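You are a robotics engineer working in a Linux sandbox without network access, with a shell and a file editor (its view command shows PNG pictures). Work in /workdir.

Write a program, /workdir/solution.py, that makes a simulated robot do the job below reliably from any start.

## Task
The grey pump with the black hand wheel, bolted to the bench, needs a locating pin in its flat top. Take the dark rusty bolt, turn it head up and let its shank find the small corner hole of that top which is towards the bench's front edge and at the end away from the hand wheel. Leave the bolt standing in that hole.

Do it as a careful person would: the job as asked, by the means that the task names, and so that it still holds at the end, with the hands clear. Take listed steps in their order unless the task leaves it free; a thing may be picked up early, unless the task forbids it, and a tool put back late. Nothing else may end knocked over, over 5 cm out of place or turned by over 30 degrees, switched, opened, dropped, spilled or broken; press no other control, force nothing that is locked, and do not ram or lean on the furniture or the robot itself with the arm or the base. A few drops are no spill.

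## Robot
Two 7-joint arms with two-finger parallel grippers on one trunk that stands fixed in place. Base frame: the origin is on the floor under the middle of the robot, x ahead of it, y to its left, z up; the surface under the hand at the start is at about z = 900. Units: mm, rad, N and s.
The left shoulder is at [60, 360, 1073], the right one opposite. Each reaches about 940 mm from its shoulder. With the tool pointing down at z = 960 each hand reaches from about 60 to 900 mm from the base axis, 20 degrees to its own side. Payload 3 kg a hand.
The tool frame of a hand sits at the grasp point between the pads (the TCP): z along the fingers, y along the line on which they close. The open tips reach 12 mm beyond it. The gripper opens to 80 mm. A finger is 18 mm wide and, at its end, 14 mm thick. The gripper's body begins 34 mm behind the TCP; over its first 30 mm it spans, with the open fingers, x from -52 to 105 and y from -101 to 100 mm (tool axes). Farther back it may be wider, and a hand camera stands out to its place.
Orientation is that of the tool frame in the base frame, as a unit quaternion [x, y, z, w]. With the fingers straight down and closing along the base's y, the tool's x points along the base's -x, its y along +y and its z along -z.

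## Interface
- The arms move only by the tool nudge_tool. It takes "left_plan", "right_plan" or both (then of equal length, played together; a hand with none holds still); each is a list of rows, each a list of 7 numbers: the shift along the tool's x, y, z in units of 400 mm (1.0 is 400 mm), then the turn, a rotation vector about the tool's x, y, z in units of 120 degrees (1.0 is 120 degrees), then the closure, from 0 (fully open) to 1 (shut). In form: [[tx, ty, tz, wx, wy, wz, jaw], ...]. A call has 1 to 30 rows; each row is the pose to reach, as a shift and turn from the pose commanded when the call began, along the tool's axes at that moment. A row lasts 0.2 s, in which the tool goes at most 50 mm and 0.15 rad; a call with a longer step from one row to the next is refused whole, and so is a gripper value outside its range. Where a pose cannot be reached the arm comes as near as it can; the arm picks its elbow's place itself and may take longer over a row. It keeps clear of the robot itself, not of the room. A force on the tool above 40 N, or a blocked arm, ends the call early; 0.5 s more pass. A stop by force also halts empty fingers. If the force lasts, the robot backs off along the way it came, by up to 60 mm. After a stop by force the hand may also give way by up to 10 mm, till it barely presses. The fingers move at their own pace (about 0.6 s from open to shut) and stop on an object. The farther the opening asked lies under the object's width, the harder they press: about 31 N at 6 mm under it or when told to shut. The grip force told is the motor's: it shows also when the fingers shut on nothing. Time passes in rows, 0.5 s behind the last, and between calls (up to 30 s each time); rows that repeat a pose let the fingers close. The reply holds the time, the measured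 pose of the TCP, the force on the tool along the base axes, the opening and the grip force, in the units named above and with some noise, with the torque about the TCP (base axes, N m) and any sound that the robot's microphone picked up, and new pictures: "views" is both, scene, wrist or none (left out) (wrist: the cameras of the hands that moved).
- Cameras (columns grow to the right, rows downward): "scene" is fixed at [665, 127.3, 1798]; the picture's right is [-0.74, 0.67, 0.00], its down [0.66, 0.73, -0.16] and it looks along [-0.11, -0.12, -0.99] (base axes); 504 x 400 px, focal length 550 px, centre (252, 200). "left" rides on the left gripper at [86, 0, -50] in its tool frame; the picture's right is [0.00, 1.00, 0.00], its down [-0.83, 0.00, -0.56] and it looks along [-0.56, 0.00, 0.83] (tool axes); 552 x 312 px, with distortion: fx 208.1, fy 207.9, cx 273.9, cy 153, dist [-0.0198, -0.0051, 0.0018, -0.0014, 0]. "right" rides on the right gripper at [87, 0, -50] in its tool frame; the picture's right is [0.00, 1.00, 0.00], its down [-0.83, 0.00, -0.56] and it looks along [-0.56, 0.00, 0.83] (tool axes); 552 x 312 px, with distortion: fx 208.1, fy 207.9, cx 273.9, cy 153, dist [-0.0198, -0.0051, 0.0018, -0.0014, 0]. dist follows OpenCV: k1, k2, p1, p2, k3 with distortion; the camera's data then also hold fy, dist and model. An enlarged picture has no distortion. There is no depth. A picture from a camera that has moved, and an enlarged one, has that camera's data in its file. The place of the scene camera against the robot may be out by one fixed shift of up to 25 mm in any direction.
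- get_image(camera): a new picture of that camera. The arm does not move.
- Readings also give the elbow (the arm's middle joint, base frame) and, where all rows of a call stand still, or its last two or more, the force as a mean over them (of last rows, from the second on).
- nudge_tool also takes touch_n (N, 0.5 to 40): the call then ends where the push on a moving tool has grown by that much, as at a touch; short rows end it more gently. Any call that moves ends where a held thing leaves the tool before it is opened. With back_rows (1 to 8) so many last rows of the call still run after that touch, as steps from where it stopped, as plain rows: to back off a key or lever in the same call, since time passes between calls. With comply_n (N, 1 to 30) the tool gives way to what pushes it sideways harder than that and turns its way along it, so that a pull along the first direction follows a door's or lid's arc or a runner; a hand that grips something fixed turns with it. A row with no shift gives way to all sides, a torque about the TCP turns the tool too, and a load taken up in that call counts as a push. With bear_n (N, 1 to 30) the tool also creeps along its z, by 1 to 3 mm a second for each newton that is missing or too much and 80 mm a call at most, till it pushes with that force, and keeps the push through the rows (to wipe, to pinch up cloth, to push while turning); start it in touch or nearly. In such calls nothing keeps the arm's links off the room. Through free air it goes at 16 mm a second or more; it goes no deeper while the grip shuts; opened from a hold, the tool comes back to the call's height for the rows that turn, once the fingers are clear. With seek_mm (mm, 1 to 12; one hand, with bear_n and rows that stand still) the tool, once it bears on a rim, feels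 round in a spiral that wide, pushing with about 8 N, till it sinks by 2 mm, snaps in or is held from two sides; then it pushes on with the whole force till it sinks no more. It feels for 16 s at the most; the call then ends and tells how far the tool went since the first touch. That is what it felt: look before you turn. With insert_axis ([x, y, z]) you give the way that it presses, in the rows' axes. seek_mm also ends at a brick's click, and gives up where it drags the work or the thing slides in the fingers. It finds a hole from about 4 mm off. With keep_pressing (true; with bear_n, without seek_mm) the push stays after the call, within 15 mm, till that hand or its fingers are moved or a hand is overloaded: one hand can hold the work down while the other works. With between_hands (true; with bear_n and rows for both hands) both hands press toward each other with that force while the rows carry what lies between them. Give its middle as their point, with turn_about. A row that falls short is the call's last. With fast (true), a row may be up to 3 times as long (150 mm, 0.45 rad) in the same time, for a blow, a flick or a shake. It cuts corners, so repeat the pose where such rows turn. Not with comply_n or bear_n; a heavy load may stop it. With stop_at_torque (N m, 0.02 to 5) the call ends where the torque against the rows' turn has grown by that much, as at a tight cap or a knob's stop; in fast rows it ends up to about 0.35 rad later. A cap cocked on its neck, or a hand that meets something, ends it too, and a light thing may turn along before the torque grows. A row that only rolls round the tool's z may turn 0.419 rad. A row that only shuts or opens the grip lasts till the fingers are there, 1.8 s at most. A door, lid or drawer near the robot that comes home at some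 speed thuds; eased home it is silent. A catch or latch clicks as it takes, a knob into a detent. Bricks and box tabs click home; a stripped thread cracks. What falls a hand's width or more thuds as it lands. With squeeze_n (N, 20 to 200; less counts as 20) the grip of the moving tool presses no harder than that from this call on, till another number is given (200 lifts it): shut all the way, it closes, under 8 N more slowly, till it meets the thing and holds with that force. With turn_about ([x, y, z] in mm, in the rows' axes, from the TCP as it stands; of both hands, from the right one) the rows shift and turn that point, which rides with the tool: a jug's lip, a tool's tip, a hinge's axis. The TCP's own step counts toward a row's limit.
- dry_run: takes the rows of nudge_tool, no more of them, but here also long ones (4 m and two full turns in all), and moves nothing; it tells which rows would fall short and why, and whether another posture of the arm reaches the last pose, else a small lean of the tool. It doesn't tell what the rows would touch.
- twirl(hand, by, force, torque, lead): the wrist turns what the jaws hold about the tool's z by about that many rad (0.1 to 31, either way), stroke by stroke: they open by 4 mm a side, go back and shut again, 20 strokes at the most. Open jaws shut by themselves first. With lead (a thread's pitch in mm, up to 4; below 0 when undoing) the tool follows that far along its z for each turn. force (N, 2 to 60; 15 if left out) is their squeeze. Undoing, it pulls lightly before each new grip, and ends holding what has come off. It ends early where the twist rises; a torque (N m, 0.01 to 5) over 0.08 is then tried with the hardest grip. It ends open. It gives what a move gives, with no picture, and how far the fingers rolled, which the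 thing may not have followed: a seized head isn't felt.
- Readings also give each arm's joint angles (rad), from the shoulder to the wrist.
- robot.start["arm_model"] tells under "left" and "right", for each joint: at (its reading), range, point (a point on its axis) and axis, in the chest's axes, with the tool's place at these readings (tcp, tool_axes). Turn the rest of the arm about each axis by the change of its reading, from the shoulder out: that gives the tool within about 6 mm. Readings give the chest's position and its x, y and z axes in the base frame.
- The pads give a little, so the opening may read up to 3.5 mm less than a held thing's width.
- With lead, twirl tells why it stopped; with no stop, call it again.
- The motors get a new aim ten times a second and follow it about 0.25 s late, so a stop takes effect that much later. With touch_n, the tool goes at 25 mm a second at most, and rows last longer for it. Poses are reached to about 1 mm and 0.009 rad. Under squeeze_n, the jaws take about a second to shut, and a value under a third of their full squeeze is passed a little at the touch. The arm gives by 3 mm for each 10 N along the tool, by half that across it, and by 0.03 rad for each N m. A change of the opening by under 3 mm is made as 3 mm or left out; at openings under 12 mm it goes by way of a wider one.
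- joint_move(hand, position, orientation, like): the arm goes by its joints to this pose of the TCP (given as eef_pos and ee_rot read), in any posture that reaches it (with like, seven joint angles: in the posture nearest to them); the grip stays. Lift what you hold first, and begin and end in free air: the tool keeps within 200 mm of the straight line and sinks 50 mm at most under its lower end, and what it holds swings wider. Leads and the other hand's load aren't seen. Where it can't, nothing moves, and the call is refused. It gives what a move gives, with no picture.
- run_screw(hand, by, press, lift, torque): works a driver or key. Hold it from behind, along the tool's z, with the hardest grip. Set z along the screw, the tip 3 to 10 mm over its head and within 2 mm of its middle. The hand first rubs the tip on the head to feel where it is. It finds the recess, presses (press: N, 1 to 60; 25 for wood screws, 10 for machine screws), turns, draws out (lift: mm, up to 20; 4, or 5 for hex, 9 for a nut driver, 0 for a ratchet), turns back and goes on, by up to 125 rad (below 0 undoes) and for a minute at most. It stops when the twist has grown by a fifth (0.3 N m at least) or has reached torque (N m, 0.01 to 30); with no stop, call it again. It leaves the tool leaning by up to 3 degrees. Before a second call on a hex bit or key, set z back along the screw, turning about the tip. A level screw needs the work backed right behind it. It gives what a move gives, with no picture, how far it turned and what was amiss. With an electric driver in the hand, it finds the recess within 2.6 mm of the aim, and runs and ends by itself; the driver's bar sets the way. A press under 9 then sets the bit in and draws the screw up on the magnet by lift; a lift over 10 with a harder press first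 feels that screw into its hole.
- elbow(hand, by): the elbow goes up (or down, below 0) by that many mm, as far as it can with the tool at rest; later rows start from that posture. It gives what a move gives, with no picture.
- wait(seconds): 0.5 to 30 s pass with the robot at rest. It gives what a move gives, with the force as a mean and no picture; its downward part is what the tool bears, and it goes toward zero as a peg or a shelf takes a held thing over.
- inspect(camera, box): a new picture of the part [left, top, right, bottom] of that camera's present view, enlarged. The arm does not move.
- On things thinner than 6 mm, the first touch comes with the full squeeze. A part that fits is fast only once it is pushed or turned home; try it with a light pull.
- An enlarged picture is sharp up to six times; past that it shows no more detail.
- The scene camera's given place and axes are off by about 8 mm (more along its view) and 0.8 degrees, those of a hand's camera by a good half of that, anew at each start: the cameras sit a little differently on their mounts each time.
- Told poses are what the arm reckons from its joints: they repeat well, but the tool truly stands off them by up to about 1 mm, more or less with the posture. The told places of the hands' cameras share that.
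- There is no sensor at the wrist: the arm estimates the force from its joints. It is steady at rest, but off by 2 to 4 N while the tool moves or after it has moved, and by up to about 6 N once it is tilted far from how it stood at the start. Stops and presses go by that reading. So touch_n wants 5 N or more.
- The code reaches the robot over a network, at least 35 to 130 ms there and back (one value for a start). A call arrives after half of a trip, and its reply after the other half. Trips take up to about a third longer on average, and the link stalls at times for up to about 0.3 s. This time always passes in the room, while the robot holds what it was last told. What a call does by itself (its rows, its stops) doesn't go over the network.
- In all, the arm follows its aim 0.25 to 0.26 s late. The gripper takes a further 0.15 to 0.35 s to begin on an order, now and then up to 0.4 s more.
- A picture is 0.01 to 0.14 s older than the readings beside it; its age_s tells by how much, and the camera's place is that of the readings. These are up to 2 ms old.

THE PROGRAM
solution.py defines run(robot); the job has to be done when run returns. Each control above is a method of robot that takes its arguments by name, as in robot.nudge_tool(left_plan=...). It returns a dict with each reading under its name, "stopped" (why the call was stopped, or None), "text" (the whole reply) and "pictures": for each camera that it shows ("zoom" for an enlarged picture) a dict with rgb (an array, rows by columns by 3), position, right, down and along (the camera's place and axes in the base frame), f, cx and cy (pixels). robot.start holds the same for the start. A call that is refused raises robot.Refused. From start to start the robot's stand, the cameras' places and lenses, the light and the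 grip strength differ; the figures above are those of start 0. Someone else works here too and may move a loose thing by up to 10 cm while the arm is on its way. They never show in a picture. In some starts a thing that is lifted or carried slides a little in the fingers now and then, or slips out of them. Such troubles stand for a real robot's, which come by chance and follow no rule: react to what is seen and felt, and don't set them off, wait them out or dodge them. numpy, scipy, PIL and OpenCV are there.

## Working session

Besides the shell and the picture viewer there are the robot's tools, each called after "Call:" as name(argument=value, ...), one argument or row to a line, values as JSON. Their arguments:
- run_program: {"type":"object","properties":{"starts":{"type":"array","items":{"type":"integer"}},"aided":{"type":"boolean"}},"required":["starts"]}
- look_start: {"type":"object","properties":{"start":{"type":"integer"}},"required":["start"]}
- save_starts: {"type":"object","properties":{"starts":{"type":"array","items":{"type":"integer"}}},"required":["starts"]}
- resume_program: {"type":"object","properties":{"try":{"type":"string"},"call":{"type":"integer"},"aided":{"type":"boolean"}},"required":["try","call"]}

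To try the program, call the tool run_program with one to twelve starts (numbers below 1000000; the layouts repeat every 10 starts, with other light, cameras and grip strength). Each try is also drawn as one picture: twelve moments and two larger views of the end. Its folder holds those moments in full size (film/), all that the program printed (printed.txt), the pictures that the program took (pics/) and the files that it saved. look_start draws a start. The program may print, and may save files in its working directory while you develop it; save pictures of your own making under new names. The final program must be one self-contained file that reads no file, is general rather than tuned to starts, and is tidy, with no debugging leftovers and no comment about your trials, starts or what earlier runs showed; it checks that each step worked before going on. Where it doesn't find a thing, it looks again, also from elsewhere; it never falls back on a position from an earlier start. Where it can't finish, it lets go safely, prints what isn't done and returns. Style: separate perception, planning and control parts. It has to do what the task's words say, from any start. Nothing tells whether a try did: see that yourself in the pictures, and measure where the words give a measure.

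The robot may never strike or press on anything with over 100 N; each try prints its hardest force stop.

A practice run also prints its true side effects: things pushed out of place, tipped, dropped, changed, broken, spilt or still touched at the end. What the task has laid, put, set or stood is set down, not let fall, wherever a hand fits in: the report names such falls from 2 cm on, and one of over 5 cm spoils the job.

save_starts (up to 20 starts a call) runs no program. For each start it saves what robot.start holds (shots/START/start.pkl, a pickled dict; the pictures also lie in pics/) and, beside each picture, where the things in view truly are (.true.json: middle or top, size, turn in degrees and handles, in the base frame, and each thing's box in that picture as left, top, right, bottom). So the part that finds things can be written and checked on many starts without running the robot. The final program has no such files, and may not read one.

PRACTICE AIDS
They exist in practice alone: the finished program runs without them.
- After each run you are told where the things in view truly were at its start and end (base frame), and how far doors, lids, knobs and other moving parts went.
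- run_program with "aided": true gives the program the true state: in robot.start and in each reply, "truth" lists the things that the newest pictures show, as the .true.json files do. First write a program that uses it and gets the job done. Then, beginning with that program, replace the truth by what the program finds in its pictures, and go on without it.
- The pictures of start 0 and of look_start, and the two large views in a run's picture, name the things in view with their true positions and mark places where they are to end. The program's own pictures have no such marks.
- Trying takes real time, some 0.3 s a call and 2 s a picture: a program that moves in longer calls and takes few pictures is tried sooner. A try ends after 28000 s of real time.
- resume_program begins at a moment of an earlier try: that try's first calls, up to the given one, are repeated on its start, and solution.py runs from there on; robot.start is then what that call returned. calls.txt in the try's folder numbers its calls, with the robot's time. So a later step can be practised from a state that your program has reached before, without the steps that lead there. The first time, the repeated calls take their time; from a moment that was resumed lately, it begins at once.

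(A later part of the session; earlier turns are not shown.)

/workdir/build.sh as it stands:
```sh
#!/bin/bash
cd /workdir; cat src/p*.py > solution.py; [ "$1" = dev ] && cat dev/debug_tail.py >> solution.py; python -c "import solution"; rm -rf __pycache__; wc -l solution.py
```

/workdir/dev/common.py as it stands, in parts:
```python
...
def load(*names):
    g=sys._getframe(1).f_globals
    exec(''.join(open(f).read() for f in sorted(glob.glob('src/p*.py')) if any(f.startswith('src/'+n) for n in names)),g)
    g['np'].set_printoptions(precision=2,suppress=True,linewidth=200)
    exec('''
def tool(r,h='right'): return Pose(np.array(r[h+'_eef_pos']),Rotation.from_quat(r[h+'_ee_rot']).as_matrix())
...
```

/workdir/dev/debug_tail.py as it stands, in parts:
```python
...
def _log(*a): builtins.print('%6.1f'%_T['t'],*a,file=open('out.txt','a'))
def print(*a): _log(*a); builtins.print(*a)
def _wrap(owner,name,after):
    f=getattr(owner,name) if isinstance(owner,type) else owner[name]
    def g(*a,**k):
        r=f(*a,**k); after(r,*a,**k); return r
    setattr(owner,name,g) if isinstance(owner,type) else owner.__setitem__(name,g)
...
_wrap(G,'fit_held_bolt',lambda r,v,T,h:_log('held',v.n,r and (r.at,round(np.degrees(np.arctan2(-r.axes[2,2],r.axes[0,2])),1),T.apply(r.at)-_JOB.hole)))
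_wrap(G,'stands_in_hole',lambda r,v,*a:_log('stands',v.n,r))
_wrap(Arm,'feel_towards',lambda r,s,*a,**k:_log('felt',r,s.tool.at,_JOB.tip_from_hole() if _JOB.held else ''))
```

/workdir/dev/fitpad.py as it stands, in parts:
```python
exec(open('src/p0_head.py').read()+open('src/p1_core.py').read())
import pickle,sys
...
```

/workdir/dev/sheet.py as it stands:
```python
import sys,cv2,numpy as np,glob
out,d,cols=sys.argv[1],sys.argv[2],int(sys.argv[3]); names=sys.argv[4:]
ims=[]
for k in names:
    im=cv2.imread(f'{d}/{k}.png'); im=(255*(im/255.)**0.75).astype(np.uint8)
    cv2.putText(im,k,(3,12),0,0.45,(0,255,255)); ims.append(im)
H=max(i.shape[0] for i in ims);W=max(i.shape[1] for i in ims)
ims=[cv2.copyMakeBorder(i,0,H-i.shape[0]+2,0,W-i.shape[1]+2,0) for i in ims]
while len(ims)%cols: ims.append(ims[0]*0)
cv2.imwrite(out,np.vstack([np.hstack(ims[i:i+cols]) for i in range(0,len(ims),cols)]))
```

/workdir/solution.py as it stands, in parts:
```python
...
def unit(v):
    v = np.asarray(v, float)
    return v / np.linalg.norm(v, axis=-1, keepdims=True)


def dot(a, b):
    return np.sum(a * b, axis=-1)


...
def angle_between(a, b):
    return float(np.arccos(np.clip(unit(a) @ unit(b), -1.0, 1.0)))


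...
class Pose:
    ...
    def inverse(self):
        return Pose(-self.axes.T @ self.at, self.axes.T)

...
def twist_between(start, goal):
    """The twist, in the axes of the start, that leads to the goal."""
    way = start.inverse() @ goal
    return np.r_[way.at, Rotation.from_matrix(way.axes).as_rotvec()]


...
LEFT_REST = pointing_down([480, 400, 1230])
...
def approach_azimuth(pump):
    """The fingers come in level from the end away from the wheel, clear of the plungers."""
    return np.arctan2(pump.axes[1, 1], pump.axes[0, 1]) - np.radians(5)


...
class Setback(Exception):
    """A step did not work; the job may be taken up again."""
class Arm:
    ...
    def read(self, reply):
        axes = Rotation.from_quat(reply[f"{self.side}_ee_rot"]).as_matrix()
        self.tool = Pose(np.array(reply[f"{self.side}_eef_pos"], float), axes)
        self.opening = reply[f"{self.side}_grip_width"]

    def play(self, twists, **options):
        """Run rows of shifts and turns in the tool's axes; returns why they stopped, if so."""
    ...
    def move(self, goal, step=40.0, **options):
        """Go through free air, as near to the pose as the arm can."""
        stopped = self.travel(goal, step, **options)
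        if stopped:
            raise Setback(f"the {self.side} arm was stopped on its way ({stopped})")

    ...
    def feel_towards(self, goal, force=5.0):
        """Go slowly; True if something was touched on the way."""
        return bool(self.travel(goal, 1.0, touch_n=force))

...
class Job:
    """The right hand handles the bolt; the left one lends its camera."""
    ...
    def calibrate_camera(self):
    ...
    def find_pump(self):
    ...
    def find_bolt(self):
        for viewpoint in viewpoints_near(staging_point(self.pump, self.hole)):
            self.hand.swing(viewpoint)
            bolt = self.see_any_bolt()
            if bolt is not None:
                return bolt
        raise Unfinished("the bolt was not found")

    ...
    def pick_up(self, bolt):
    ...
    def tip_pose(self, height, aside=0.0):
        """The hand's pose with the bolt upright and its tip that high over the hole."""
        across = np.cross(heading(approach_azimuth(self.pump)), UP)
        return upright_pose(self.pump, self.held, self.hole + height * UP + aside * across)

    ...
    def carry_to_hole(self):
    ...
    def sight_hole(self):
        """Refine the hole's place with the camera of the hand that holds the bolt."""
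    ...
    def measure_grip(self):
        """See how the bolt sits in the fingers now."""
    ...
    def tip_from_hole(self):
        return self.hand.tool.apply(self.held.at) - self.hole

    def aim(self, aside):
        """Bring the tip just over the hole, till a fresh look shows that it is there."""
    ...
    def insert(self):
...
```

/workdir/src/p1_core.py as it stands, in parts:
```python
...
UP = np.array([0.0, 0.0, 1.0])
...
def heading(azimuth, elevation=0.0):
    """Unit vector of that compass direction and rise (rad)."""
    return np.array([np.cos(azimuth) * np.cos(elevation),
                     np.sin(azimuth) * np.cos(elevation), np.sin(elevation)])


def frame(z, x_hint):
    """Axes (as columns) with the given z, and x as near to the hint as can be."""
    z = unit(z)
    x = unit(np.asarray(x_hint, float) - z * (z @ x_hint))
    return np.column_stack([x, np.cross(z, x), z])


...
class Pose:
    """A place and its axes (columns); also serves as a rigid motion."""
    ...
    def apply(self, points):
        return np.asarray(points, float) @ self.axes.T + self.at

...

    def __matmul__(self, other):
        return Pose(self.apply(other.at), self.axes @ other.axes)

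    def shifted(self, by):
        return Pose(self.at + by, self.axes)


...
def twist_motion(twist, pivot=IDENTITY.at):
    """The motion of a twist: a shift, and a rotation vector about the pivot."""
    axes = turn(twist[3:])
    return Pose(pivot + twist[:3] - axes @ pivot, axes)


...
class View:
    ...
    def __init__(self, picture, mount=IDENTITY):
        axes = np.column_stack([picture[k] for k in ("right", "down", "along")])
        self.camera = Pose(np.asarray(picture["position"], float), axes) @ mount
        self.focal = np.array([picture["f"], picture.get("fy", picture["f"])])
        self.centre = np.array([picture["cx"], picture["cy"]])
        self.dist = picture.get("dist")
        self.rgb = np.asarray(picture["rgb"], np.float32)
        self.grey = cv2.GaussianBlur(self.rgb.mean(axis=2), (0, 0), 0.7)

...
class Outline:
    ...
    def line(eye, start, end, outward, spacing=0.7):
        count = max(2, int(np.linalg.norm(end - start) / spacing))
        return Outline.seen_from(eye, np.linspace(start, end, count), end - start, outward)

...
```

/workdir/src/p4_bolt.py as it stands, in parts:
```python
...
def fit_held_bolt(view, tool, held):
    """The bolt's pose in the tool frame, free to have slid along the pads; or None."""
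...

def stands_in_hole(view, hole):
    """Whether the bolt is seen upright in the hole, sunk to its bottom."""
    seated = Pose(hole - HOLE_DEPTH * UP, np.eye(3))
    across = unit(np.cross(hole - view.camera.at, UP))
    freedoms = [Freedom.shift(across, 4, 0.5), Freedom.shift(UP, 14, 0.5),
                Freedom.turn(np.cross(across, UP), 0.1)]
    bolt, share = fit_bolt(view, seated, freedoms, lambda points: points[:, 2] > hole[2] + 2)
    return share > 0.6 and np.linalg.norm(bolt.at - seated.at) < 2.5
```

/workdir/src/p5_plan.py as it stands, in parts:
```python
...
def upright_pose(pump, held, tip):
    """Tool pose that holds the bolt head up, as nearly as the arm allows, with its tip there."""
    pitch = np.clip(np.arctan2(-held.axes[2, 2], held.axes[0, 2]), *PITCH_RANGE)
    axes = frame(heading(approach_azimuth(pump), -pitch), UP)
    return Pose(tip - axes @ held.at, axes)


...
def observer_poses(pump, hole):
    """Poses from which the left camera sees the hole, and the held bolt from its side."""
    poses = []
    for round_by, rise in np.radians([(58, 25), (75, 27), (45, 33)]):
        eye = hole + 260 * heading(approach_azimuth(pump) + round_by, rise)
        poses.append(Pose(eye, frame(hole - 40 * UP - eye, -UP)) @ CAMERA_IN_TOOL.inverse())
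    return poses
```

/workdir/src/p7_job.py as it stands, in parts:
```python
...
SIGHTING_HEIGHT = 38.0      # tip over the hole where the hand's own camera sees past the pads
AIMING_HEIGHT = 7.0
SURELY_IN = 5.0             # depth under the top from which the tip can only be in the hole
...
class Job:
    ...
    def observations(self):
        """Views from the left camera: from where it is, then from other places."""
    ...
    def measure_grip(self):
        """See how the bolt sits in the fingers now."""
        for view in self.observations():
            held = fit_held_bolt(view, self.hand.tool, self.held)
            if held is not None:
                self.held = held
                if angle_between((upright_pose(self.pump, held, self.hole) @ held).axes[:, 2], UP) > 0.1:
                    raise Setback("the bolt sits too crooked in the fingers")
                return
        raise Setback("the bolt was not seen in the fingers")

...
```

```bash
cd /workdir; sed -n '53,75p' runs/009_start20/out.txt | cut -c1-120; python dev/sheet.py dev/t1.png runs/009_start20 3 v008 v010 v012 v013 v014 v015; for s in 21 22 24 25; do grep -m7 -E 'held|felt|register' <(grep -v register runs/009_start$s/out.txt) | sed 's/array//g;s/np.float64//' | cut -c1-100; echo; done
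```

```text
  45.1 held 13 (array([-21.89,   0.  ,  10.71]), np.float64(3.0), array([0.81, 1.4 , 8.26]))
  46.3   play r 2 {'touch_n': 12} -> [ 717.8  146.6 1011.7] e [ 0.48 -0.04  0.27] w 4.6 F [-0.4, 0.8, 0.2] q7 0.867 
  46.3    holes 14 [1 1 1 1 1]
  46.3 register 14 [ 0.28  0.05 -2.13]
  46.3    fit 14 [ 718.94  159.15 1013.25] [0.   0.02 1.  ] 0.63
  46.3 held 14 (array([-17.7 ,   0.  ,  13.25]), np.float64(2.2), array([ 1.7 ,  2.5 , 11.35]))
  47.7   play r 3 {'touch_n': 12} -> [ 717.5  143.6 1006.3] e [ 0.46 -0.03 -0.55] w 4.6 F [-2.0, 0.2, 3.1] q7 0.838 
  48.7   play r 2 {'touch_n': 12} -> [ 717.5  143.6 1006.6] e [ 0.46 -0.03 -0.34] w 4.6 F [-2.1, 0.3, 3.1] q7 0.838 
  48.7    holes 15 [0 0 0 0 0]
  48.7 register 15 None
  50.2   play l 4  -> [ 592.   201.6 1084.9] e [ 0.   -0.13 -0.25] w 79.9 F [0.1, 0.4, -0.5] q7 -0.105 
  50.2    holes 16 [1 0 1 1 1]
  50.2 register 16 [-1.14  0.23 -8.08]
  50.2    holes 17 [0 0 0 0 1]
  50.2 register 17 None
  52.6   play l 6  -> [ 638.2  249.7 1098.8] e [-0.64  0.28 -0.48] w 79.9 F [0.7, -2.1, -0.3] q7 -0.86 
  52.6    holes 18 [0 0 0 0 0]
  52.6 register 18 None
  52.6    holes 19 [0 0 0 0 0]
  52.6 register 19 None
  52.6 Trying again: the bolt was not seen in the fingers.
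  54.2   play r 2  -> [ 717.1  143.4 1031.9] e [ 0.04 -0.16  0.  ] w 4.6 F [2.7, 1.2, 1.7] q7 0.873 
  56.0   play r 6  -> [ 700.9  -33.6 1031.6] e [ 0.13 -0.38 -0.21] w 4.6 F [0.1, 0.8, 0.2] q7 0.791 
  20.9 felt True [ 761.4 -114.3  912.4] 
  36.8 held 10 (([-24.61,  -0.  ,   9.64]), (3.1), ([0.33, 0.22, 5.43]))
  38.8 held 11 (([-24.38,  -0.  ,   9.64]), (3.4), ([-0.43, -0.08,  7.8 ]))
  41.9 felt True [ 768.3   97.2 1007.5] [0.09 0.27 0.21]
  44.2 held 12 (([-23.92,  -0.  ,   9.34]), (3.1), ([ 0.79, -0.99,  7.23]))
  45.5 held 13 (([-24.02,  -0.  ,   8.83]), (2.9), ([ 0.44, -0.1 ,  7.16]))
  46.8 held 14 (([-23.81,   0.  ,   7.73]), (2.6), ([ 0.28, -1.02,  7.27]))

  19.8 felt True [ 710.3 -114.5  912.2] 
  35.4 held 10 (([-24.82,  -0.  ,   8.61]), (3.6), ([-0.41, -0.42,  5.  ]))
  37.1 held 11 (([-25.13,   0.  ,   8.28]), (3.8), ([ 0.43, -0.59,  6.51]))
  40.5 felt True [ 715.9   98.9 1007.3] [-0.06 -0.57 -0.74]
  42.6 held 12 (([-25.3 ,   0.  ,   7.92]), (3.9), ([ 1.  , -0.34,  6.81]))
  45.8 felt True [ 716.7   99.5 1007.6] [ 0.7  -0.34 -0.59]
  47.9 held 13 (([-25.87,   0.  ,   7.22]), (4.1), ([-0.56, -0.78,  6.49]))

  21.4 felt True [ 762.  -115.9  912.9] 
  36.6 held 10 (([-24.43,   0.  ,   8.28]), (3.5), ([ 0.08, -1.47,  6.59]))
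  38.4 held 11 (([-24.43,   0.  ,   7.81]), (3.6), ([-0.17, -0.35,  6.63]))
  41.4 felt True [ 766.8   97.8 1007.3] [-0.17 -0.25 -0.37]
  43.5 held 12 (([-24.47,  -0.  ,   8.18]), (3.5), ([0.87, 0.42, 6.67]))
  46.6 felt True [ 767.7   98.1 1007.4] [ 0.84  0.5  -0.31]
  48.7 held 13 (([-24.42,  -0.  ,   9.21]), (3.6), ([-0.87,  0.82,  6.87]))

  19.7 felt True [ 711.5 -114.1  912.1] 
  35.3 held 10 (([-25.23,   0.  ,   7.38]), (3.2), ([ 0.61, -1.09,  5.01]))
  36.9 held 11 (([-24.85,   0.  ,   7.33]), (3.1), ([-0.04,  0.51,  7.71]))
  39.9 felt True [ 716.6   99.7 1007.5] [-0.09  0.59 -0.4 ]
  42.0 held 12 (([-24.53,   0.  ,   7.12]), (3.0), ([ 0.5 , -0.19,  7.45]))
  45.2 felt True [ 717.2   99.1 1007.7] [ 0.33 -0.12  0.14]
  47.3 held 13 (([-24.12,   0.  ,   6.75]), (2.7), ([-0.83, -1.14,  7.08]))
```

View /workdir/dev/t1.png

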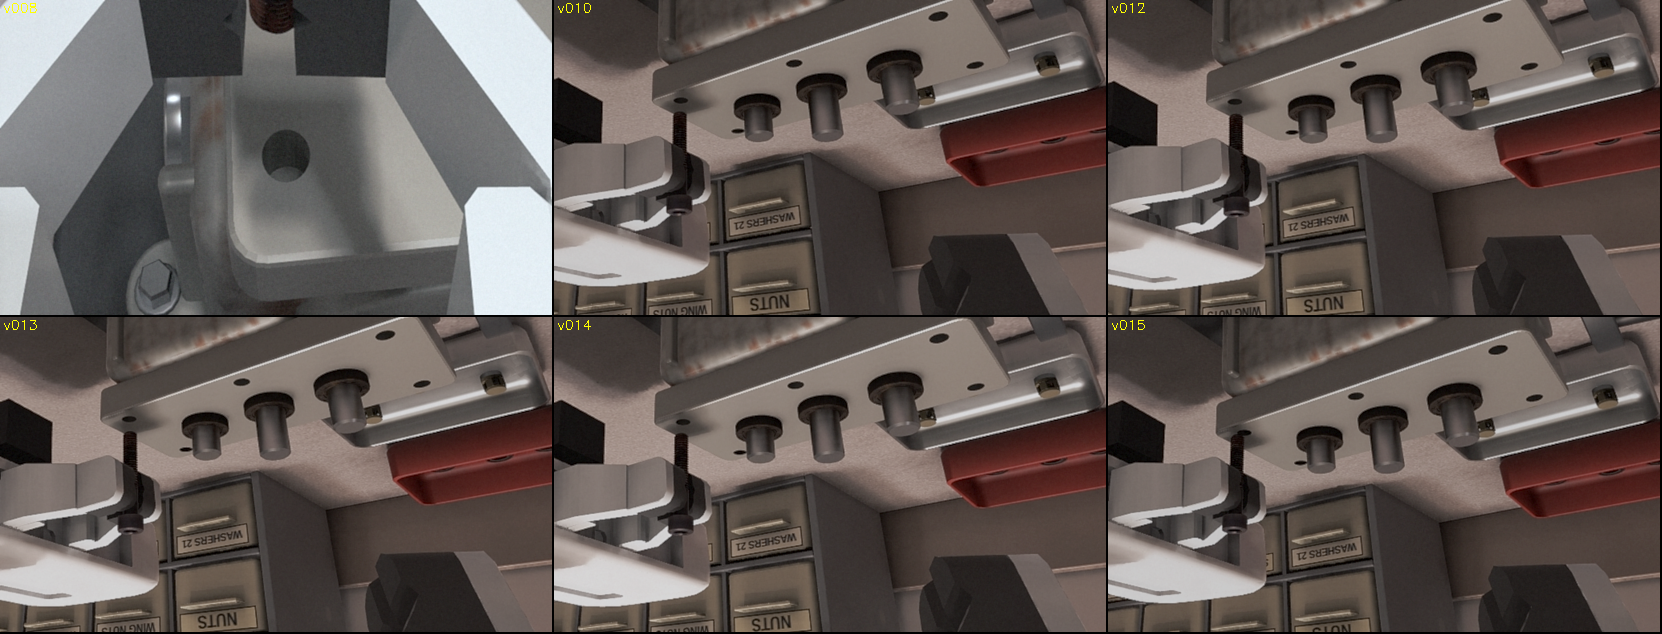

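```bash
cd /workdir; cat > dev/edit.py <<'E'
def sub(f,*pairs):
    f='/workdir/'+f; s=open(f).read()
    for a,b in pairs:
        assert s.count(a)>=1,(f,a)
        s=s.replace(a,b)
    open(f,'w').write(s)
E
python - <<'E'
import sys; sys.path.insert(0,'dev')
from edit import sub
sub('src/p1_core.py',('''        axes = np.column_stack([picture[k] for k in ("right", "down", "along")])
''','''        axes = frame(picture["along"], picture["right"])
'''),('''    def __matmul__(self, other):
        return Pose(self.apply(other.at), self.axes @ other.axes)
''','''    def __matmul__(self, other):
        axes = self.axes @ other.axes
        return Pose(self.apply(other.at), frame(axes[:, 2], axes[:, 0]))
'''))
E
./build.sh dev; cat >> solution.py <<'E'

def run(robot):
    j=Job(robot); h=j.hand
    j.observer.move(LEFT_REST); j.calibrate_camera(); j.find_pump(); j.pick_up(j.find_bolt()); j.carry_to_hole(); j.sight_hole()
    j.aim(0)
    rng=np.random.default_rng(1); res=[]
    fw=heading(approach_azimuth(j.pump)); ac=np.cross(fw,UP)
    for i in range(120):
        tilt=np.radians([0,6,12][i%3]); d=rng.uniform(-1,1,2)*[1.0,1.4,1.4][i%3]
        def P(z):
            p=j.tip_pose(z); tip=j.hole+z*UP
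            return twist_motion(np.r_[d[0]*ac+d[1]*fw,-tilt*ac],tip)@p
        h.move(P(4),step=4)
        if i%12==0: j.measure_grip(); h.move(P(4))
        h.feel_towards(P(-4.5),force=6)
        t=j.tip_from_hole()
        res.append([np.degrees(tilt),*d,t@ac,t@fw,t[2],*j.held.at])
        h.move(h.commanded.shifted((4-t[2])*UP),step=4)
        np.save('res.npy',res)
E
```

```text
934 solution.py
```

Call:
run_program(
  starts=[20,21,22],
)

```text
start 20: the program ran to its end; ended at 602 s after 407 calls; force stops 0; side effects: rusty bolt is still touched; picture: runs/010_start20/film.png
truly, at the start (base frame, mm): rusty bolt middle [716.0, -65.0, 904.0], turned -97.0 degrees; front right bolt hole top [718.0, 156.0, 970.0], turned -90.0 degrees; scuffed brass spacer middle [651.0, -200.0, 904.0], turned -70.0 degrees; water seal middle [630.0, -231.0, 902.0], turned 10.0 degrees; water seal middle [649.0, -242.0, 902.0], turned -50.0 degrees; oil seal middle [670.0, -173.0, 902.0], turned -90.0 degrees; clean brass spacer middle [678.0, -227.0, 904.0], turned -12.0 degrees; oil seal middle [685.0, -192.0, 902.0], turned -60.0 degrees; valve plug middle [660.0, 420.0, 951.0], turned -90.0 degrees; water seal middle [675.0, -253.0, 902.0], turned -90.0 degrees; oil seal middle [693.0, -168.0, 902.0], turned -82.0 degrees; large o-ring middle [619.0, -86.0, 901.0], turned 20.0 degrees; left pump plunger middle [740.0, 240.0, 987.0], slid to -0.0 (shut -4.0, open 4.0); clean brass spacer middle [703.0, -237.0, 904.0], turned -11.0 degrees; worn oil seal middle [740.0, 240.0, 984.0], turned -90.0 degrees; valve plug middle [660.0, 450.0, 951.0], turned -90.0 degrees
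truly, at the end (base frame, mm): rusty bolt middle [719.0, 160.0, 1005.0], turned 165.0 degrees; front right bolt hole top [718.0, 156.0, 970.0], turned -90.0 degrees; worn oil seal middle [740.0, 180.0, 984.0], turned 10.0 degrees; right pump plunger middle [740.0, 180.0, 984.0], slid to -3.5 (shut -4.0, open 4.0); middle pump plunger middle [740.0, 210.0, 991.0], slid to 3.5 (shut -4.0, open 4.0); worn oil seal middle [740.0, 210.0, 984.0], turned -40.0 degrees; left pump plunger middle [740.0, 240.0, 987.0], slid to -0.0 (shut -4.0, open 4.0); worn oil seal middle [740.0, 240.0, 984.0], turned -90.0 degrees; hex key middle [630.0, 85.0, 902.0], turned -10.0 degrees; pump hand wheel middle [740.0, 296.0, 948.0], turned to 0.0 degrees (shut 0.0, open 360.0); valve plug middle [660.0, 420.0, 951.0], turned -90.0 degrees; used check valve middle [912.0, 238.0, 910.0], turned -72.0 degrees; used check valve middle [942.0, 200.0, 910.0], turned 0.0 degrees; steel parts tray middle [930.0, 240.0, 911.0], turned -90.0 degrees; valve plug middle [660.0, 450.0, 951.0], turned -90.0 degrees; large o-ring middle [636.0, -65.0, 901.0], turned 0.0 degrees
truly, parts that move: left pump plunger slides from -4 (shut) to 4 (open) mm: -0 at the start, -0 to -0 on the way, -0 at the end; right pump plunger slides from -4 (shut) to 4 (open) mm: -3.5 at the start, -3.5 to -3.5 on the way, -3.5 at the end; middle pump plunger slides from -4 (shut) to 4 (open) mm: 3.5 at the start, 3.5 to 3.5 on the way, 3.5 at the end; pump hand wheel turns from 0 (shut) to 360 (open) degrees: 0 at the start, 0 to 0 on the way, 0 at the end; torn carton flap turns from 0 (shut) to 120 (open) degrees: -0 at the start, -0 to -0 on the way, -0 at the end

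start 21: the program ran to its end; ended at 613 s after 408 calls; force stops 0; side effects: rusty bolt is still touched; picture: runs/010_start21/film.png
truly, at the start (base frame, mm): rusty bolt middle [766.0, -115.0, 904.0], turned -97.0 degrees; front right bolt hole top [768.0, 106.0, 970.0], turned -90.0 degrees; middle pump plunger middle [790.0, 160.0, 991.0], slid to 3.5 (shut -4.0, open 4.0); left pump plunger middle [790.0, 190.0, 987.0], slid to -0.0 (shut -4.0, open 4.0); worn oil seal middle [790.0, 190.0, 984.0], turned -90.0 degrees; worn oil seal middle [790.0, 160.0, 984.0], turned -40.0 degrees; worn oil seal middle [790.0, 130.0, 984.0], turned 10.0 degrees; right pump plunger middle [790.0, 130.0, 984.0], slid to -3.5 (shut -4.0, open 4.0); pump hand wheel middle [790.0, 246.0, 948.0], turned to 0.0 degrees (shut 0.0, open 360.0); valve plug middle [710.0, 370.0, 951.0], turned -90.0 degrees; scuffed brass spacer middle [701.0, -250.0, 904.0], turned -70.0 degrees; large o-ring middle [669.0, -136.0, 901.0], turned 20.0 degrees; water seal middle [680.0, -281.0, 902.0], turned 10.0 degrees; hex key middle [680.0, 35.0, 902.0], turned -10.0 degrees; large o-ring middle [677.0, -113.0, 902.0], turned -70.0 degrees; oil seal middle [720.0, -223.0, 902.0], turned -90.0 degrees
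truly, at the end (base frame, mm): rusty bolt middle [770.0, 107.0, 1005.0], turned 164.0 degrees; front right bolt hole top [768.0, 106.0, 970.0], turned -90.0 degrees; worn oil seal middle [790.0, 130.0, 984.0], turned 10.0 degrees; right pump plunger middle [790.0, 130.0, 984.0], slid to -3.5 (shut -4.0, open 4.0); middle pump plunger middle [790.0, 160.0, 991.0], slid to 3.5 (shut -4.0, open 4.0); worn oil seal middle [790.0, 160.0, 984.0], turned -40.0 degrees; left pump plunger middle [790.0, 190.0, 987.0], slid to -0.0 (shut -4.0, open 4.0); worn oil seal middle [790.0, 190.0, 984.0], turned -90.0 degrees; hex key middle [680.0, 35.0, 902.0], turned -10.0 degrees; pump hand wheel middle [790.0, 246.0, 948.0], turned to 0.0 degrees (shut 0.0, open 360.0); valve plug middle [710.0, 370.0, 951.0], turned -90.0 degrees; used check valve middle [962.0, 188.0, 910.0], turned -72.0 degrees; used check valve middle [992.0, 150.0, 910.0], turned 0.0 degrees; steel parts tray middle [980.0, 190.0, 911.0], turned -90.0 degrees; valve plug middle [710.0, 400.0, 951.0], turned -90.0 degrees; large o-ring middle [686.0, -115.0, 901.0], turned 0.0 degrees
truly, parts that move: middle pump plunger slides from -4 (shut) to 4 (open) mm: 3.5 at the start, 3.5 to 3.5 on the way, 3.5 at the end; left pump plunger slides from -4 (shut) to 4 (open) mm: -0 at the start, -0 to -0 on the way, -0 at the end; right pump plunger slides from -4 (shut) to 4 (open) mm: -3.5 at the start, -3.5 to -3.5 on the way, -3.5 at the end; pump hand wheel turns from 0 (shut) to 360 (open) degrees: 0 at the start, 0 to 0 on the way, 0 at the end; torn carton flap turns from 0 (shut) to 120 (open) degrees: -0 at the start, -0 to -0 on the way, -0 at the end

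start 22: the program ran to its end; ended at 596 s after 407 calls; force stops 0; side effects: rusty bolt is still touched; picture: runs/010_start22/film.png
truly, at the start (base frame, mm): rusty bolt middle [716.0, -115.0, 904.0], turned -97.0 degrees; front right bolt hole top [718.0, 106.0, 970.0], turned -90.0 degrees; scuffed brass spacer middle [651.0, -250.0, 904.0], turned -70.0 degrees; water seal middle [630.0, -281.0, 902.0], turned 10.0 degrees; water seal middle [649.0, -292.0, 902.0], turned -50.0 degrees; clean brass spacer middle [678.0, -277.0, 904.0], turned -12.0 degrees; oil seal middle [670.0, -223.0, 902.0], turned -90.0 degrees; water seal middle [675.0, -303.0, 902.0], turned -90.0 degrees; oil seal middle [685.0, -242.0, 902.0], turned -60.0 degrees; oil seal middle [693.0, -218.0, 902.0], turned -82.0 degrees; clean brass spacer middle [703.0, -287.0, 904.0], turned -11.0 degrees; large o-ring middle [619.0, -136.0, 901.0], turned 20.0 degrees; torn carton flap middle [714.0, -176.0, 907.0], turned to -0.0 degrees (shut 0.0, open 120.0); back-up washer middle [671.0, -133.0, 901.0], turned -90.0 degrees; back-up washer middle [679.0, -134.0, 902.0], turned -73.0 degrees; large o-ring middle [627.0, -113.0, 902.0], turned -70.0 degrees
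truly, at the end (base frame, mm): rusty bolt middle [718.0, 110.0, 1005.0], turned 165.0 degrees; front right bolt hole top [718.0, 106.0, 970.0], turned -90.0 degrees; worn oil seal middle [740.0, 130.0, 984.0], turned 10.0 degrees; right pump plunger middle [740.0, 130.0, 984.0], slid to -3.5 (shut -4.0, open 4.0); middle pump plunger middle [740.0, 160.0, 991.0], slid to 3.5 (shut -4.0, open 4.0); worn oil seal middle [740.0, 160.0, 984.0], turned -40.0 degrees; left pump plunger middle [740.0, 190.0, 987.0], slid to -0.0 (shut -4.0, open 4.0); worn oil seal middle [740.0, 190.0, 984.0], turned -90.0 degrees; hex key middle [630.0, 35.0, 902.0], turned -10.0 degrees; pump hand wheel middle [740.0, 246.0, 948.0], turned to 0.0 degrees (shut 0.0, open 360.0); valve plug middle [660.0, 370.0, 951.0], turned -90.0 degrees; used check valve middle [912.0, 188.0, 910.0], turned -72.0 degrees; used check valve middle [942.0, 150.0, 910.0], turned 0.0 degrees; valve plug middle [660.0, 400.0, 951.0], turned -90.0 degrees; steel parts tray middle [930.0, 190.0, 911.0], turned -90.0 degrees; large o-ring middle [636.0, -115.0, 901.0], turned 0.0 degrees
truly, parts that move: torn carton flap turns from 0 (shut) to 120 (open) degrees: -0 at the start, -0 to -0 on the way, -0 at the end; right pump plunger slides from -4 (shut) to 4 (open) mm: -3.5 at the start, -3.5 to -3.5 on the way, -3.5 at the end; middle pump plunger slides from -4 (shut) to 4 (open) mm: 3.5 at the start, 3.5 to 3.5 on the way, 3.5 at the end; left pump plunger slides from -4 (shut) to 4 (open) mm: -0 at the start, -0 to -0 on the way, -0 at the end; pump hand wheel turns from 0 (shut) to 360 (open) degrees: 0 at the start, 0 to 0 on the way, 0 at the end
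```

```bash
cd /workdir; cat > dev/cap.py <<'E'
import numpy as np,glob,cv2,sys
rows=[]
for f in sorted(glob.glob(sys.argv[1]+'/res.npy')):
    R=np.load(f); ims=[]
    print(f,len(R),'held',R[::12,6].round(1),R[::12,8].round(1))
    for t in np.unique(R[:,0]):
        im=np.full((320,320,3),255,np.uint8)
        for r in (50,100): cv2.circle(im,(160,160),r,(200,200,200))
        cv2.line(im,(0,160),(320,160),(200,200,200));cv2.line(im,(160,0),(160,320),(200,200,200))
        for r in R[R[:,0]==t]:
            ok=r[5]<-3
            cv2.circle(im,(int(160+100*r[1]),int(160-100*r[2])),5,(0,160,0) if ok else (0,0,255) if r[5]>-1.2 else (255,0,0),-1)
            cv2.line(im,(int(160+100*r[1]),int(160-100*r[2])),(int(160+100*r[3]),int(160-100*r[4])),(120,120,120))
        cv2.putText(im,'%s tilt %d'%(f.split('/')[1],round(t)),(3,12),0,.45,(0,0,0)); ims.append(im)
    rows.append(np.hstack(ims))
cv2.imwrite('dev/t1.png',np.vstack(rows))
E
python dev/cap.py 'runs/010_*'
```

```text
runs/010_start20/res.npy 120 held [-24.3 -24.2 -24.1 -24.2 -24.1 -24.1 -24.2 -23.9 -24.3 -24. ] [9.  8.8 8.9 9.  8.9 8.8 8.6 8.7 8.9 8.8]
runs/010_start21/res.npy 120 held [-24.1 -24.2 -27.5 -24.9 -24.3 -24.5 -24.  -24.2 -23.8 -24.2] [9.4 9.1 9.7 9.3 9.  9.1 9.  8.8 8.9 9.1]
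runs/010_start22/res.npy 120 held [-25.8 -25.6 -25.5 -25.8 -25.9 -25.9 -25.7 -25.7 -26.  -26. ] [8.2 8.5 8.3 8.2 8.2 8.4 8.5 8.2 8.3 8.2]
```

View /workdir/dev/t1.png

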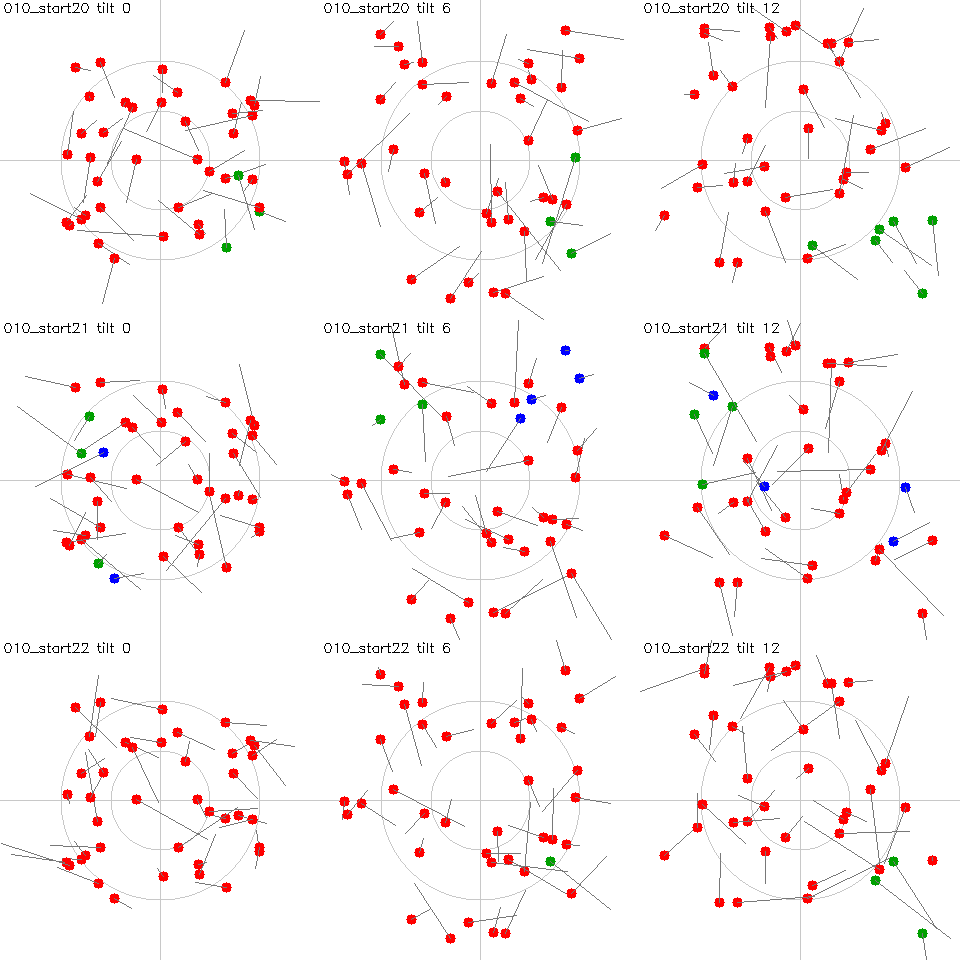

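```bash
cd /workdir; python - <<'E'
import sys; sys.path.insert(0,'dev')
from edit import sub
sub('src/p4_bolt.py',('''def stands_in_hole(''','''def triangulate(sightings):
    """The point seen by several cameras, each sighting an eye and a point on its line of sight.

    Only the bearings set its place; also returns by how much the heights disagree.
    """
    eyes, points = np.array(sightings).transpose(1, 0, 2)
    rays = points - eyes
    across = unit(np.cross(rays, UP))[:, :2]
    place = np.linalg.lstsq(across, dot(across, points[:, :2]), rcond=None)[0]
    reach = dot(place - eyes[:, :2], rays[:, :2]) / dot(rays[:, :2], rays[:, :2])
    heights = eyes[:, 2] + reach * rays[:, 2]
    return np.r_[place, heights.mean()], np.ptp(heights)


def stands_in_hole('''))
sub('src/p5_plan.py',('[(58, 25), (75, 27), (45, 33)]','[(35, 27), (82, 25), (58, 25)]'))
sub('src/p7_job.py',('AIMING_HEIGHT = 7.0','AIMING_HEIGHT = 9.0'),('''        for view in self.observations():
            held = fit_held_bolt(view, self.hand.tool, self.held)
            if held is not None:
                self.held = held
                if angle_between((upright_pose(self.pump, held, self.hole) @ held).axes[:, 2], UP) > 0.1:
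                    raise Setback("the bolt sits too crooked in the fingers")
                return
        raise''','''        tool, fits = self.hand.tool, []
        for view in self.observations():
            held = fit_held_bolt(view, tool, self.held)
            if held is None:
                continue
            for other_eye, other in fits:
                tip, misfit = triangulate([(view.camera.at, tool.apply(held.at)),
                                           (other_eye, tool.apply(other.at))])
                if misfit < 1.0:
                    axis = held.axes[:, 2] + other.axes[:, 2]
                    self.held = Pose(tool.inverse().apply(tip), frame(axis, [0, 1, 0]))
                    return
            fits.append((view.camera.at, held))
        raise'''))
sub('dev/debug_tail.py',("_wrap(G,'stands","_wrap(G,'triangulate',lambda r,*a:_log('tri',_JOB.hand.tool.inverse().apply(r[0]),round(r[1],2)))\n_wrap(G,'stands"))
E
./build.sh dev; cat >> solution.py <<'E'

def run(robot):
    j=Job(robot); h=j.hand
    j.observer.move(LEFT_REST); j.calibrate_camera(); j.find_pump(); j.pick_up(j.find_bolt()); j.carry_to_hole(); j.sight_hole()
    j.aim(0)
    rng=np.random.default_rng(1); res=[]
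    fw=heading(approach_azimuth(j.pump)); ac=np.cross(fw,UP)
    for i in range(60):
        d=rng.uniform(-1,1,2)*0.8; mode=i%3
        def P(z): return j.tip_pose(z).shifted(d[0]*ac+d[1]*fw)
        if i%6==5: j.aim(0)
        h.move(P(4),step=4)
        h.feel_towards(P(-6),force=6)
        t=j.tip_from_hole()
        res.append([0,*d,t@ac,t@fw,t[2],*j.held.at])
        if t[2]>-3:
            t0=_T['t']
            if mode<2: h.play(np.zeros((3,6)),bear_n=[6,8][mode],seek_mm=[1.5,2.5][mode],insert_axis=[float(x) for x in -h.tool.axes[2]])
            else:
                ang=np.arange(1,27)*0.75; r=np.linspace(.3,1.6,26)
                goals=[P(t[2]-1.5).shifted(rr*(np.cos(a)*ac+np.sin(a)*fw)) for a,rr in zip(ang,r)]+[P(t[2]-1.5)]
                h.play([twist_between(h.commanded,g) for g in goals]); h.feel_towards(P(-6),force=6)
            t=j.tip_from_hole()
            _log('SEEK',mode,d,t,round(_T['t']-t0,1),h.reply['text'][:0] if mode==2 else '')
            res.append([mode+1,*d,t@ac,t@fw,t[2],*j.held.at])
        h.move(h.commanded.shifted((4-t[2])*UP),step=4)
        np.save('res.npy',res)
E
```

```text
955 solution.py
```

Call:
run_program(
  starts=[20,21,22],
)

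```text
start 20: the program ran to its end; ended at 678 s after 365 calls; force stops 0; side effects: rusty bolt is still touched; picture: runs/011_start20/film.png
truly, at the start (base frame, mm): rusty bolt middle [716.0, -65.0, 904.0], turned -97.0 degrees; front right bolt hole top [718.0, 156.0, 970.0], turned -90.0 degrees; scuffed brass spacer middle [651.0, -200.0, 904.0], turned -70.0 degrees; water seal middle [630.0, -231.0, 902.0], turned 10.0 degrees; water seal middle [649.0, -242.0, 902.0], turned -50.0 degrees; oil seal middle [670.0, -173.0, 902.0], turned -90.0 degrees; clean brass spacer middle [678.0, -227.0, 904.0], turned -12.0 degrees; oil seal middle [685.0, -192.0, 902.0], turned -60.0 degrees; valve plug middle [660.0, 420.0, 951.0], turned -90.0 degrees; water seal middle [675.0, -253.0, 902.0], turned -90.0 degrees; oil seal middle [693.0, -168.0, 902.0], turned -82.0 degrees; large o-ring middle [619.0, -86.0, 901.0], turned 20.0 degrees; left pump plunger middle [740.0, 240.0, 987.0], slid to -0.0 (shut -4.0, open 4.0); clean brass spacer middle [703.0, -237.0, 904.0], turned -11.0 degrees; worn oil seal middle [740.0, 240.0, 984.0], turned -90.0 degrees; valve plug middle [660.0, 450.0, 951.0], turned -90.0 degrees
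truly, at the end (base frame, mm): rusty bolt middle [718.0, 156.0, 1006.0], turned 165.0 degrees; front right bolt hole top [718.0, 156.0, 970.0], turned -90.0 degrees; worn oil seal middle [740.0, 180.0, 984.0], turned 10.0 degrees; right pump plunger middle [740.0, 180.0, 984.0], slid to -3.5 (shut -4.0, open 4.0); middle pump plunger middle [740.0, 210.0, 991.0], slid to 3.5 (shut -4.0, open 4.0); worn oil seal middle [740.0, 210.0, 984.0], turned -40.0 degrees; left pump plunger middle [740.0, 240.0, 987.0], slid to -0.0 (shut -4.0, open 4.0); worn oil seal middle [740.0, 240.0, 984.0], turned -90.0 degrees; hex key middle [630.0, 85.0, 902.0], turned -10.0 degrees; pump hand wheel middle [740.0, 296.0, 948.0], turned to 0.0 degrees (shut 0.0, open 360.0); valve plug middle [660.0, 420.0, 951.0], turned -90.0 degrees; small o-ring middle [700.0, -26.0, 901.0], turned -30.0 degrees; small o-ring middle [686.0, -25.0, 902.0], turned 0.0 degrees; small o-ring middle [685.0, -34.0, 901.0], turned -90.0 degrees; valve plug middle [660.0, 450.0, 951.0], turned -90.0 degrees; used check valve middle [912.0, 238.0, 910.0], turned -72.0 degrees
truly, parts that move: left pump plunger slides from -4 (shut) to 4 (open) mm: -0 at the start, -0 to -0 on the way, -0 at the end; right pump plunger slides from -4 (shut) to 4 (open) mm: -3.5 at the start, -3.5 to -3.5 on the way, -3.5 at the end; middle pump plunger slides from -4 (shut) to 4 (open) mm: 3.5 at the start, 3.5 to 3.5 on the way, 3.5 at the end; pump hand wheel turns from 0 (shut) to 360 (open) degrees: 0 at the start, 0 to 0 on the way, 0 at the end; torn carton flap turns from 0 (shut) to 120 (open) degrees: -0 at the start, -0 to -0 on the way, -0 at the end

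start 21: the program ran to its end; ended at 712 s after 363 calls; force stops 0; side effects: rusty bolt is still touched; picture: runs/011_start21/film.png
truly, at the start (base frame, mm): rusty bolt middle [766.0, -115.0, 904.0], turned -97.0 degrees; front right bolt hole top [768.0, 106.0, 970.0], turned -90.0 degrees; middle pump plunger middle [790.0, 160.0, 991.0], slid to 3.5 (shut -4.0, open 4.0); left pump plunger middle [790.0, 190.0, 987.0], slid to -0.0 (shut -4.0, open 4.0); worn oil seal middle [790.0, 190.0, 984.0], turned -90.0 degrees; worn oil seal middle [790.0, 160.0, 984.0], turned -40.0 degrees; worn oil seal middle [790.0, 130.0, 984.0], turned 10.0 degrees; right pump plunger middle [790.0, 130.0, 984.0], slid to -3.5 (shut -4.0, open 4.0); pump hand wheel middle [790.0, 246.0, 948.0], turned to 0.0 degrees (shut 0.0, open 360.0); valve plug middle [710.0, 370.0, 951.0], turned -90.0 degrees; scuffed brass spacer middle [701.0, -250.0, 904.0], turned -70.0 degrees; large o-ring middle [669.0, -136.0, 901.0], turned 20.0 degrees; water seal middle [680.0, -281.0, 902.0], turned 10.0 degrees; hex key middle [680.0, 35.0, 902.0], turned -10.0 degrees; large o-ring middle [677.0, -113.0, 902.0], turned -70.0 degrees; oil seal middle [720.0, -223.0, 902.0], turned -90.0 degrees
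truly, at the end (base frame, mm): rusty bolt middle [769.0, 106.0, 1006.0], turned 166.0 degrees; front right bolt hole top [768.0, 106.0, 970.0], turned -90.0 degrees; worn oil seal middle [790.0, 130.0, 984.0], turned 10.0 degrees; right pump plunger middle [790.0, 130.0, 984.0], slid to -3.5 (shut -4.0, open 4.0); middle pump plunger middle [790.0, 160.0, 991.0], slid to 3.5 (shut -4.0, open 4.0); worn oil seal middle [790.0, 160.0, 984.0], turned -40.0 degrees; left pump plunger middle [790.0, 190.0, 987.0], slid to -0.0 (shut -4.0, open 4.0); worn oil seal middle [790.0, 190.0, 984.0], turned -90.0 degrees; hex key middle [680.0, 35.0, 902.0], turned -10.0 degrees; pump hand wheel middle [790.0, 246.0, 948.0], turned to 0.0 degrees (shut 0.0, open 360.0); used check valve middle [962.0, 188.0, 910.0], turned -72.0 degrees; used check valve middle [992.0, 150.0, 910.0], turned 0.0 degrees; large o-ring middle [686.0, -115.0, 901.0], turned 0.0 degrees; steel parts tray middle [980.0, 190.0, 911.0], turned -90.0 degrees; large o-ring middle [677.0, -113.0, 902.0], turned -70.0 degrees; back-up washer middle [735.0, -132.0, 902.0], turned -56.0 degrees
truly, parts that move: middle pump plunger slides from -4 (shut) to 4 (open) mm: 3.5 at the start, 3.5 to 3.5 on the way, 3.5 at the end; left pump plunger slides from -4 (shut) to 4 (open) mm: -0 at the start, -0 to -0 on the way, -0 at the end; right pump plunger slides from -4 (shut) to 4 (open) mm: -3.5 at the start, -3.5 to -3.5 on the way, -3.5 at the end; pump hand wheel turns from 0 (shut) to 360 (open) degrees: 0 at the start, 0 to 0 on the way, 0 at the end; torn carton flap turns from 0 (shut) to 120 (open) degrees: -0 at the start, -0 to -0 on the way, -0 at the end

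start 22: the program crashed; ended at 25 s after 18 calls; force stops 0; side effects: none; picture: runs/011_start22/film.png
truly, at the start (base frame, mm): rusty bolt middle [716.0, -115.0, 904.0], turned -97.0 degrees; front right bolt hole top [718.0, 106.0, 970.0], turned -90.0 degrees; scuffed brass spacer middle [651.0, -250.0, 904.0], turned -70.0 degrees; water seal middle [630.0, -281.0, 902.0], turned 10.0 degrees; water seal middle [649.0, -292.0, 902.0], turned -50.0 degrees; clean brass spacer middle [678.0, -277.0, 904.0], turned -12.0 degrees; oil seal middle [670.0, -223.0, 902.0], turned -90.0 degrees; water seal middle [675.0, -303.0, 902.0], turned -90.0 degrees; oil seal middle [685.0, -242.0, 902.0], turned -60.0 degrees; oil seal middle [693.0, -218.0, 902.0], turned -82.0 degrees; clean brass spacer middle [703.0, -287.0, 904.0], turned -11.0 degrees; large o-ring middle [619.0, -136.0, 901.0], turned 20.0 degrees; torn carton flap middle [714.0, -176.0, 907.0], turned to -0.0 degrees (shut 0.0, open 120.0); back-up washer middle [671.0, -133.0, 901.0], turned -90.0 degrees; back-up washer middle [679.0, -134.0, 902.0], turned -73.0 degrees; large o-ring middle [627.0, -113.0, 902.0], turned -70.0 degrees
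truly, at the end (base frame, mm): rusty bolt middle [716.0, -116.0, 904.0], turned -96.0 degrees; front right bolt hole top [718.0, 106.0, 970.0], turned -90.0 degrees; back-up washer middle [685.0, -132.0, 902.0], turned -56.0 degrees; back-up washer middle [679.0, -134.0, 902.0], turned -73.0 degrees; small o-ring middle [700.0, -76.0, 901.0], turned -30.0 degrees; small o-ring middle [685.0, -84.0, 901.0], turned -90.0 degrees; back-up washer middle [671.0, -133.0, 901.0], turned -90.0 degrees; small o-ring middle [686.0, -75.0, 902.0], turned 0.0 degrees; torn carton flap middle [714.0, -176.0, 907.0], turned to -0.0 degrees (shut 0.0, open 120.0); large o-ring middle [636.0, -115.0, 901.0], turned 0.0 degrees; large o-ring middle [627.0, -113.0, 902.0], turned -70.0 degrees; large o-ring middle [619.0, -136.0, 901.0], turned 20.0 degrees; oil seal middle [693.0, -218.0, 902.0], turned -82.0 degrees; torn carton middle [793.0, -192.0, 907.0], turned -90.0 degrees; oil seal middle [670.0, -223.0, 902.0], turned -90.0 degrees; oil seal middle [685.0, -242.0, 902.0], turned -60.0 degrees
truly, parts that move: torn carton flap turns from 0 (shut) to 120 (open) degrees: -0 at the start, -0 to -0 on the way, -0 at the end; right pump plunger slides from -4 (shut) to 4 (open) mm: -3.5 at the start, -3.5 to -3.5 on the way, -3.5 at the end; middle pump plunger slides from -4 (shut) to 4 (open) mm: 3.5 at the start, 3.5 to 3.5 on the way, 3.5 at the end; left pump plunger slides from -4 (shut) to 4 (open) mm: -0 at the start, -0 to -0 on the way, -0 at the end; pump hand wheel turns from 0 (shut) to 360 (open) degrees: 0 at the start, 0 to 0 on the way, 0 at the end
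Traceback (most recent call last):
  File "solution.py", line 959, in run
    j.observer.move(LEFT_REST); j.calibrate_camera(); j.find_pump(); j.pick_up(j.find_bolt()); j.carry_to_hole(); j.sight_hole()
                                                                     ~~~~~~~~~^^^^^^^^^^^^^^^
  File "solution.py", line 777, in pick_up
    raise Setback("the fingers did not close on the shank")
<run_path>.Setback: the fingers did not close on the shank
```

```bash
cd /workdir; python dev/cap.py 'runs/011_*'; for s in 20 21 22; do grep ' tri ' runs/011_start$s/out.txt | cut -c12- | head -8 | tr '\n' '|'; echo; done; grep SEEK runs/011_start20/out.txt | head -20
```

```text
runs/011_start20/res.npy 106 held [-23.2 -23.2 -23.4 -23.  -22.3 -22.3 -22.4 -22.3 -22.1] [ 9.9 10.4 10.5 10.8 12.7 12.3 12.6 12.5 13.8]
runs/011_start21/res.npy 109 held [-24.2 -24.6 -24.3 -24.5 -24.3 -24.5 -24.1 -23.9 -23.7 -24. ] [9.5 9.  9.5 9.5 8.9 8.5 9.5 8.6 7.9 7.9]
[-23.07  -1.05   9.73] 0.19|[-23.42  -0.58   9.74] 0.02|[-23.19  -0.96   9.91] 0.11|[-23.36  -0.46  10.06] 0.19|[-23.18  -0.94  10.54] 0.22|[-23.2   -0.83  10.36] 0.08|[-23.36  -1.13  10.47] 0.38|[-23.13  -0.79  10.76] 0.21|
[-23.97   0.4    9.33] 0.1|[-24.48   0.62   9.42] 0.08|[-24.21   0.46   9.47] 0.69|[-24.5    0.54   8.61] 0.09|[-24.57   0.85   8.99] 0.01|[-24.33   0.72   9.56] 0.06|[-24.34   0.64   9.5 ] 0.06|[-24.45   0.74   9.52] 0.09|

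  56.4 SEEK 0 [0.02 0.72] [  0.12  -0.24 -11.75] 4.2 
  65.3 SEEK 1 [-0.57  0.72] [ -0.31   0.01 -11.64] 4.1 
  79.5 SEEK 0 [ 0.52 -0.15] [ -0.28  -0.26 -11.72] 4.2 
  87.5 SEEK 1 [ 0.08 -0.76] [  0.18  -0.24 -11.72] 3.1 
 113.5 SEEK 0 [-0.27  0.46] [  0.13   0.33 -11.72] 3.2 
 131.6 SEEK 2 [-0.59 -0.16] [-0.3  -0.13 -5.5 ] 7.7 
 142.0 SEEK 0 [-0.47 -0.38] [  0.34  -0.31 -11.76] 5.5 
 163.9 SEEK 2 [-0.02  0.77] [ 0.89  0.36 -0.06] 7.6 
 174.1 SEEK 0 [0.74 0.36] [ -0.37   0.07 -12.02] 5.5 
 184.7 SEEK 1 [ 0.07 -0.36] [ -0.36  -0.44 -12.05] 5.7 
 197.7 SEEK 2 [-0.54  0.75] [ 0.25  0.99 -0.25] 7.8 
 211.0 SEEK 1 [0.2  0.44] [ -0.39  -0.18 -11.9 ] 3.5 
 232.4 SEEK 2 [0.18 0.67] [ 0.35  0.43 -6.15] 7.7 
 247.8 SEEK 1 [-0.07 -0.7 ] [  0.36  -0.55 -11.65] 5.7 
 260.6 SEEK 2 [0.23 0.56] [ 0.35  0.54 -0.05] 7.8 
 275.8 SEEK 1 [0.54 0.02] [  0.12  -1.5  -11.99] 5.5 
 297.0 SEEK 2 [0.02 0.4 ] [-0.1   0.42 -6.25] 7.8 
 305.8 SEEK 0 [-0.56  0.51] [ -0.78  -0.08 -11.56] 4.2 
 314.5 SEEK 1 [0.29 0.46] [ -0.74   0.39 -11.67] 3.8 
 327.4 SEEK 2 [-0.49  0.48] [-0.25  0.29 -5.7 ] 7.8 
```

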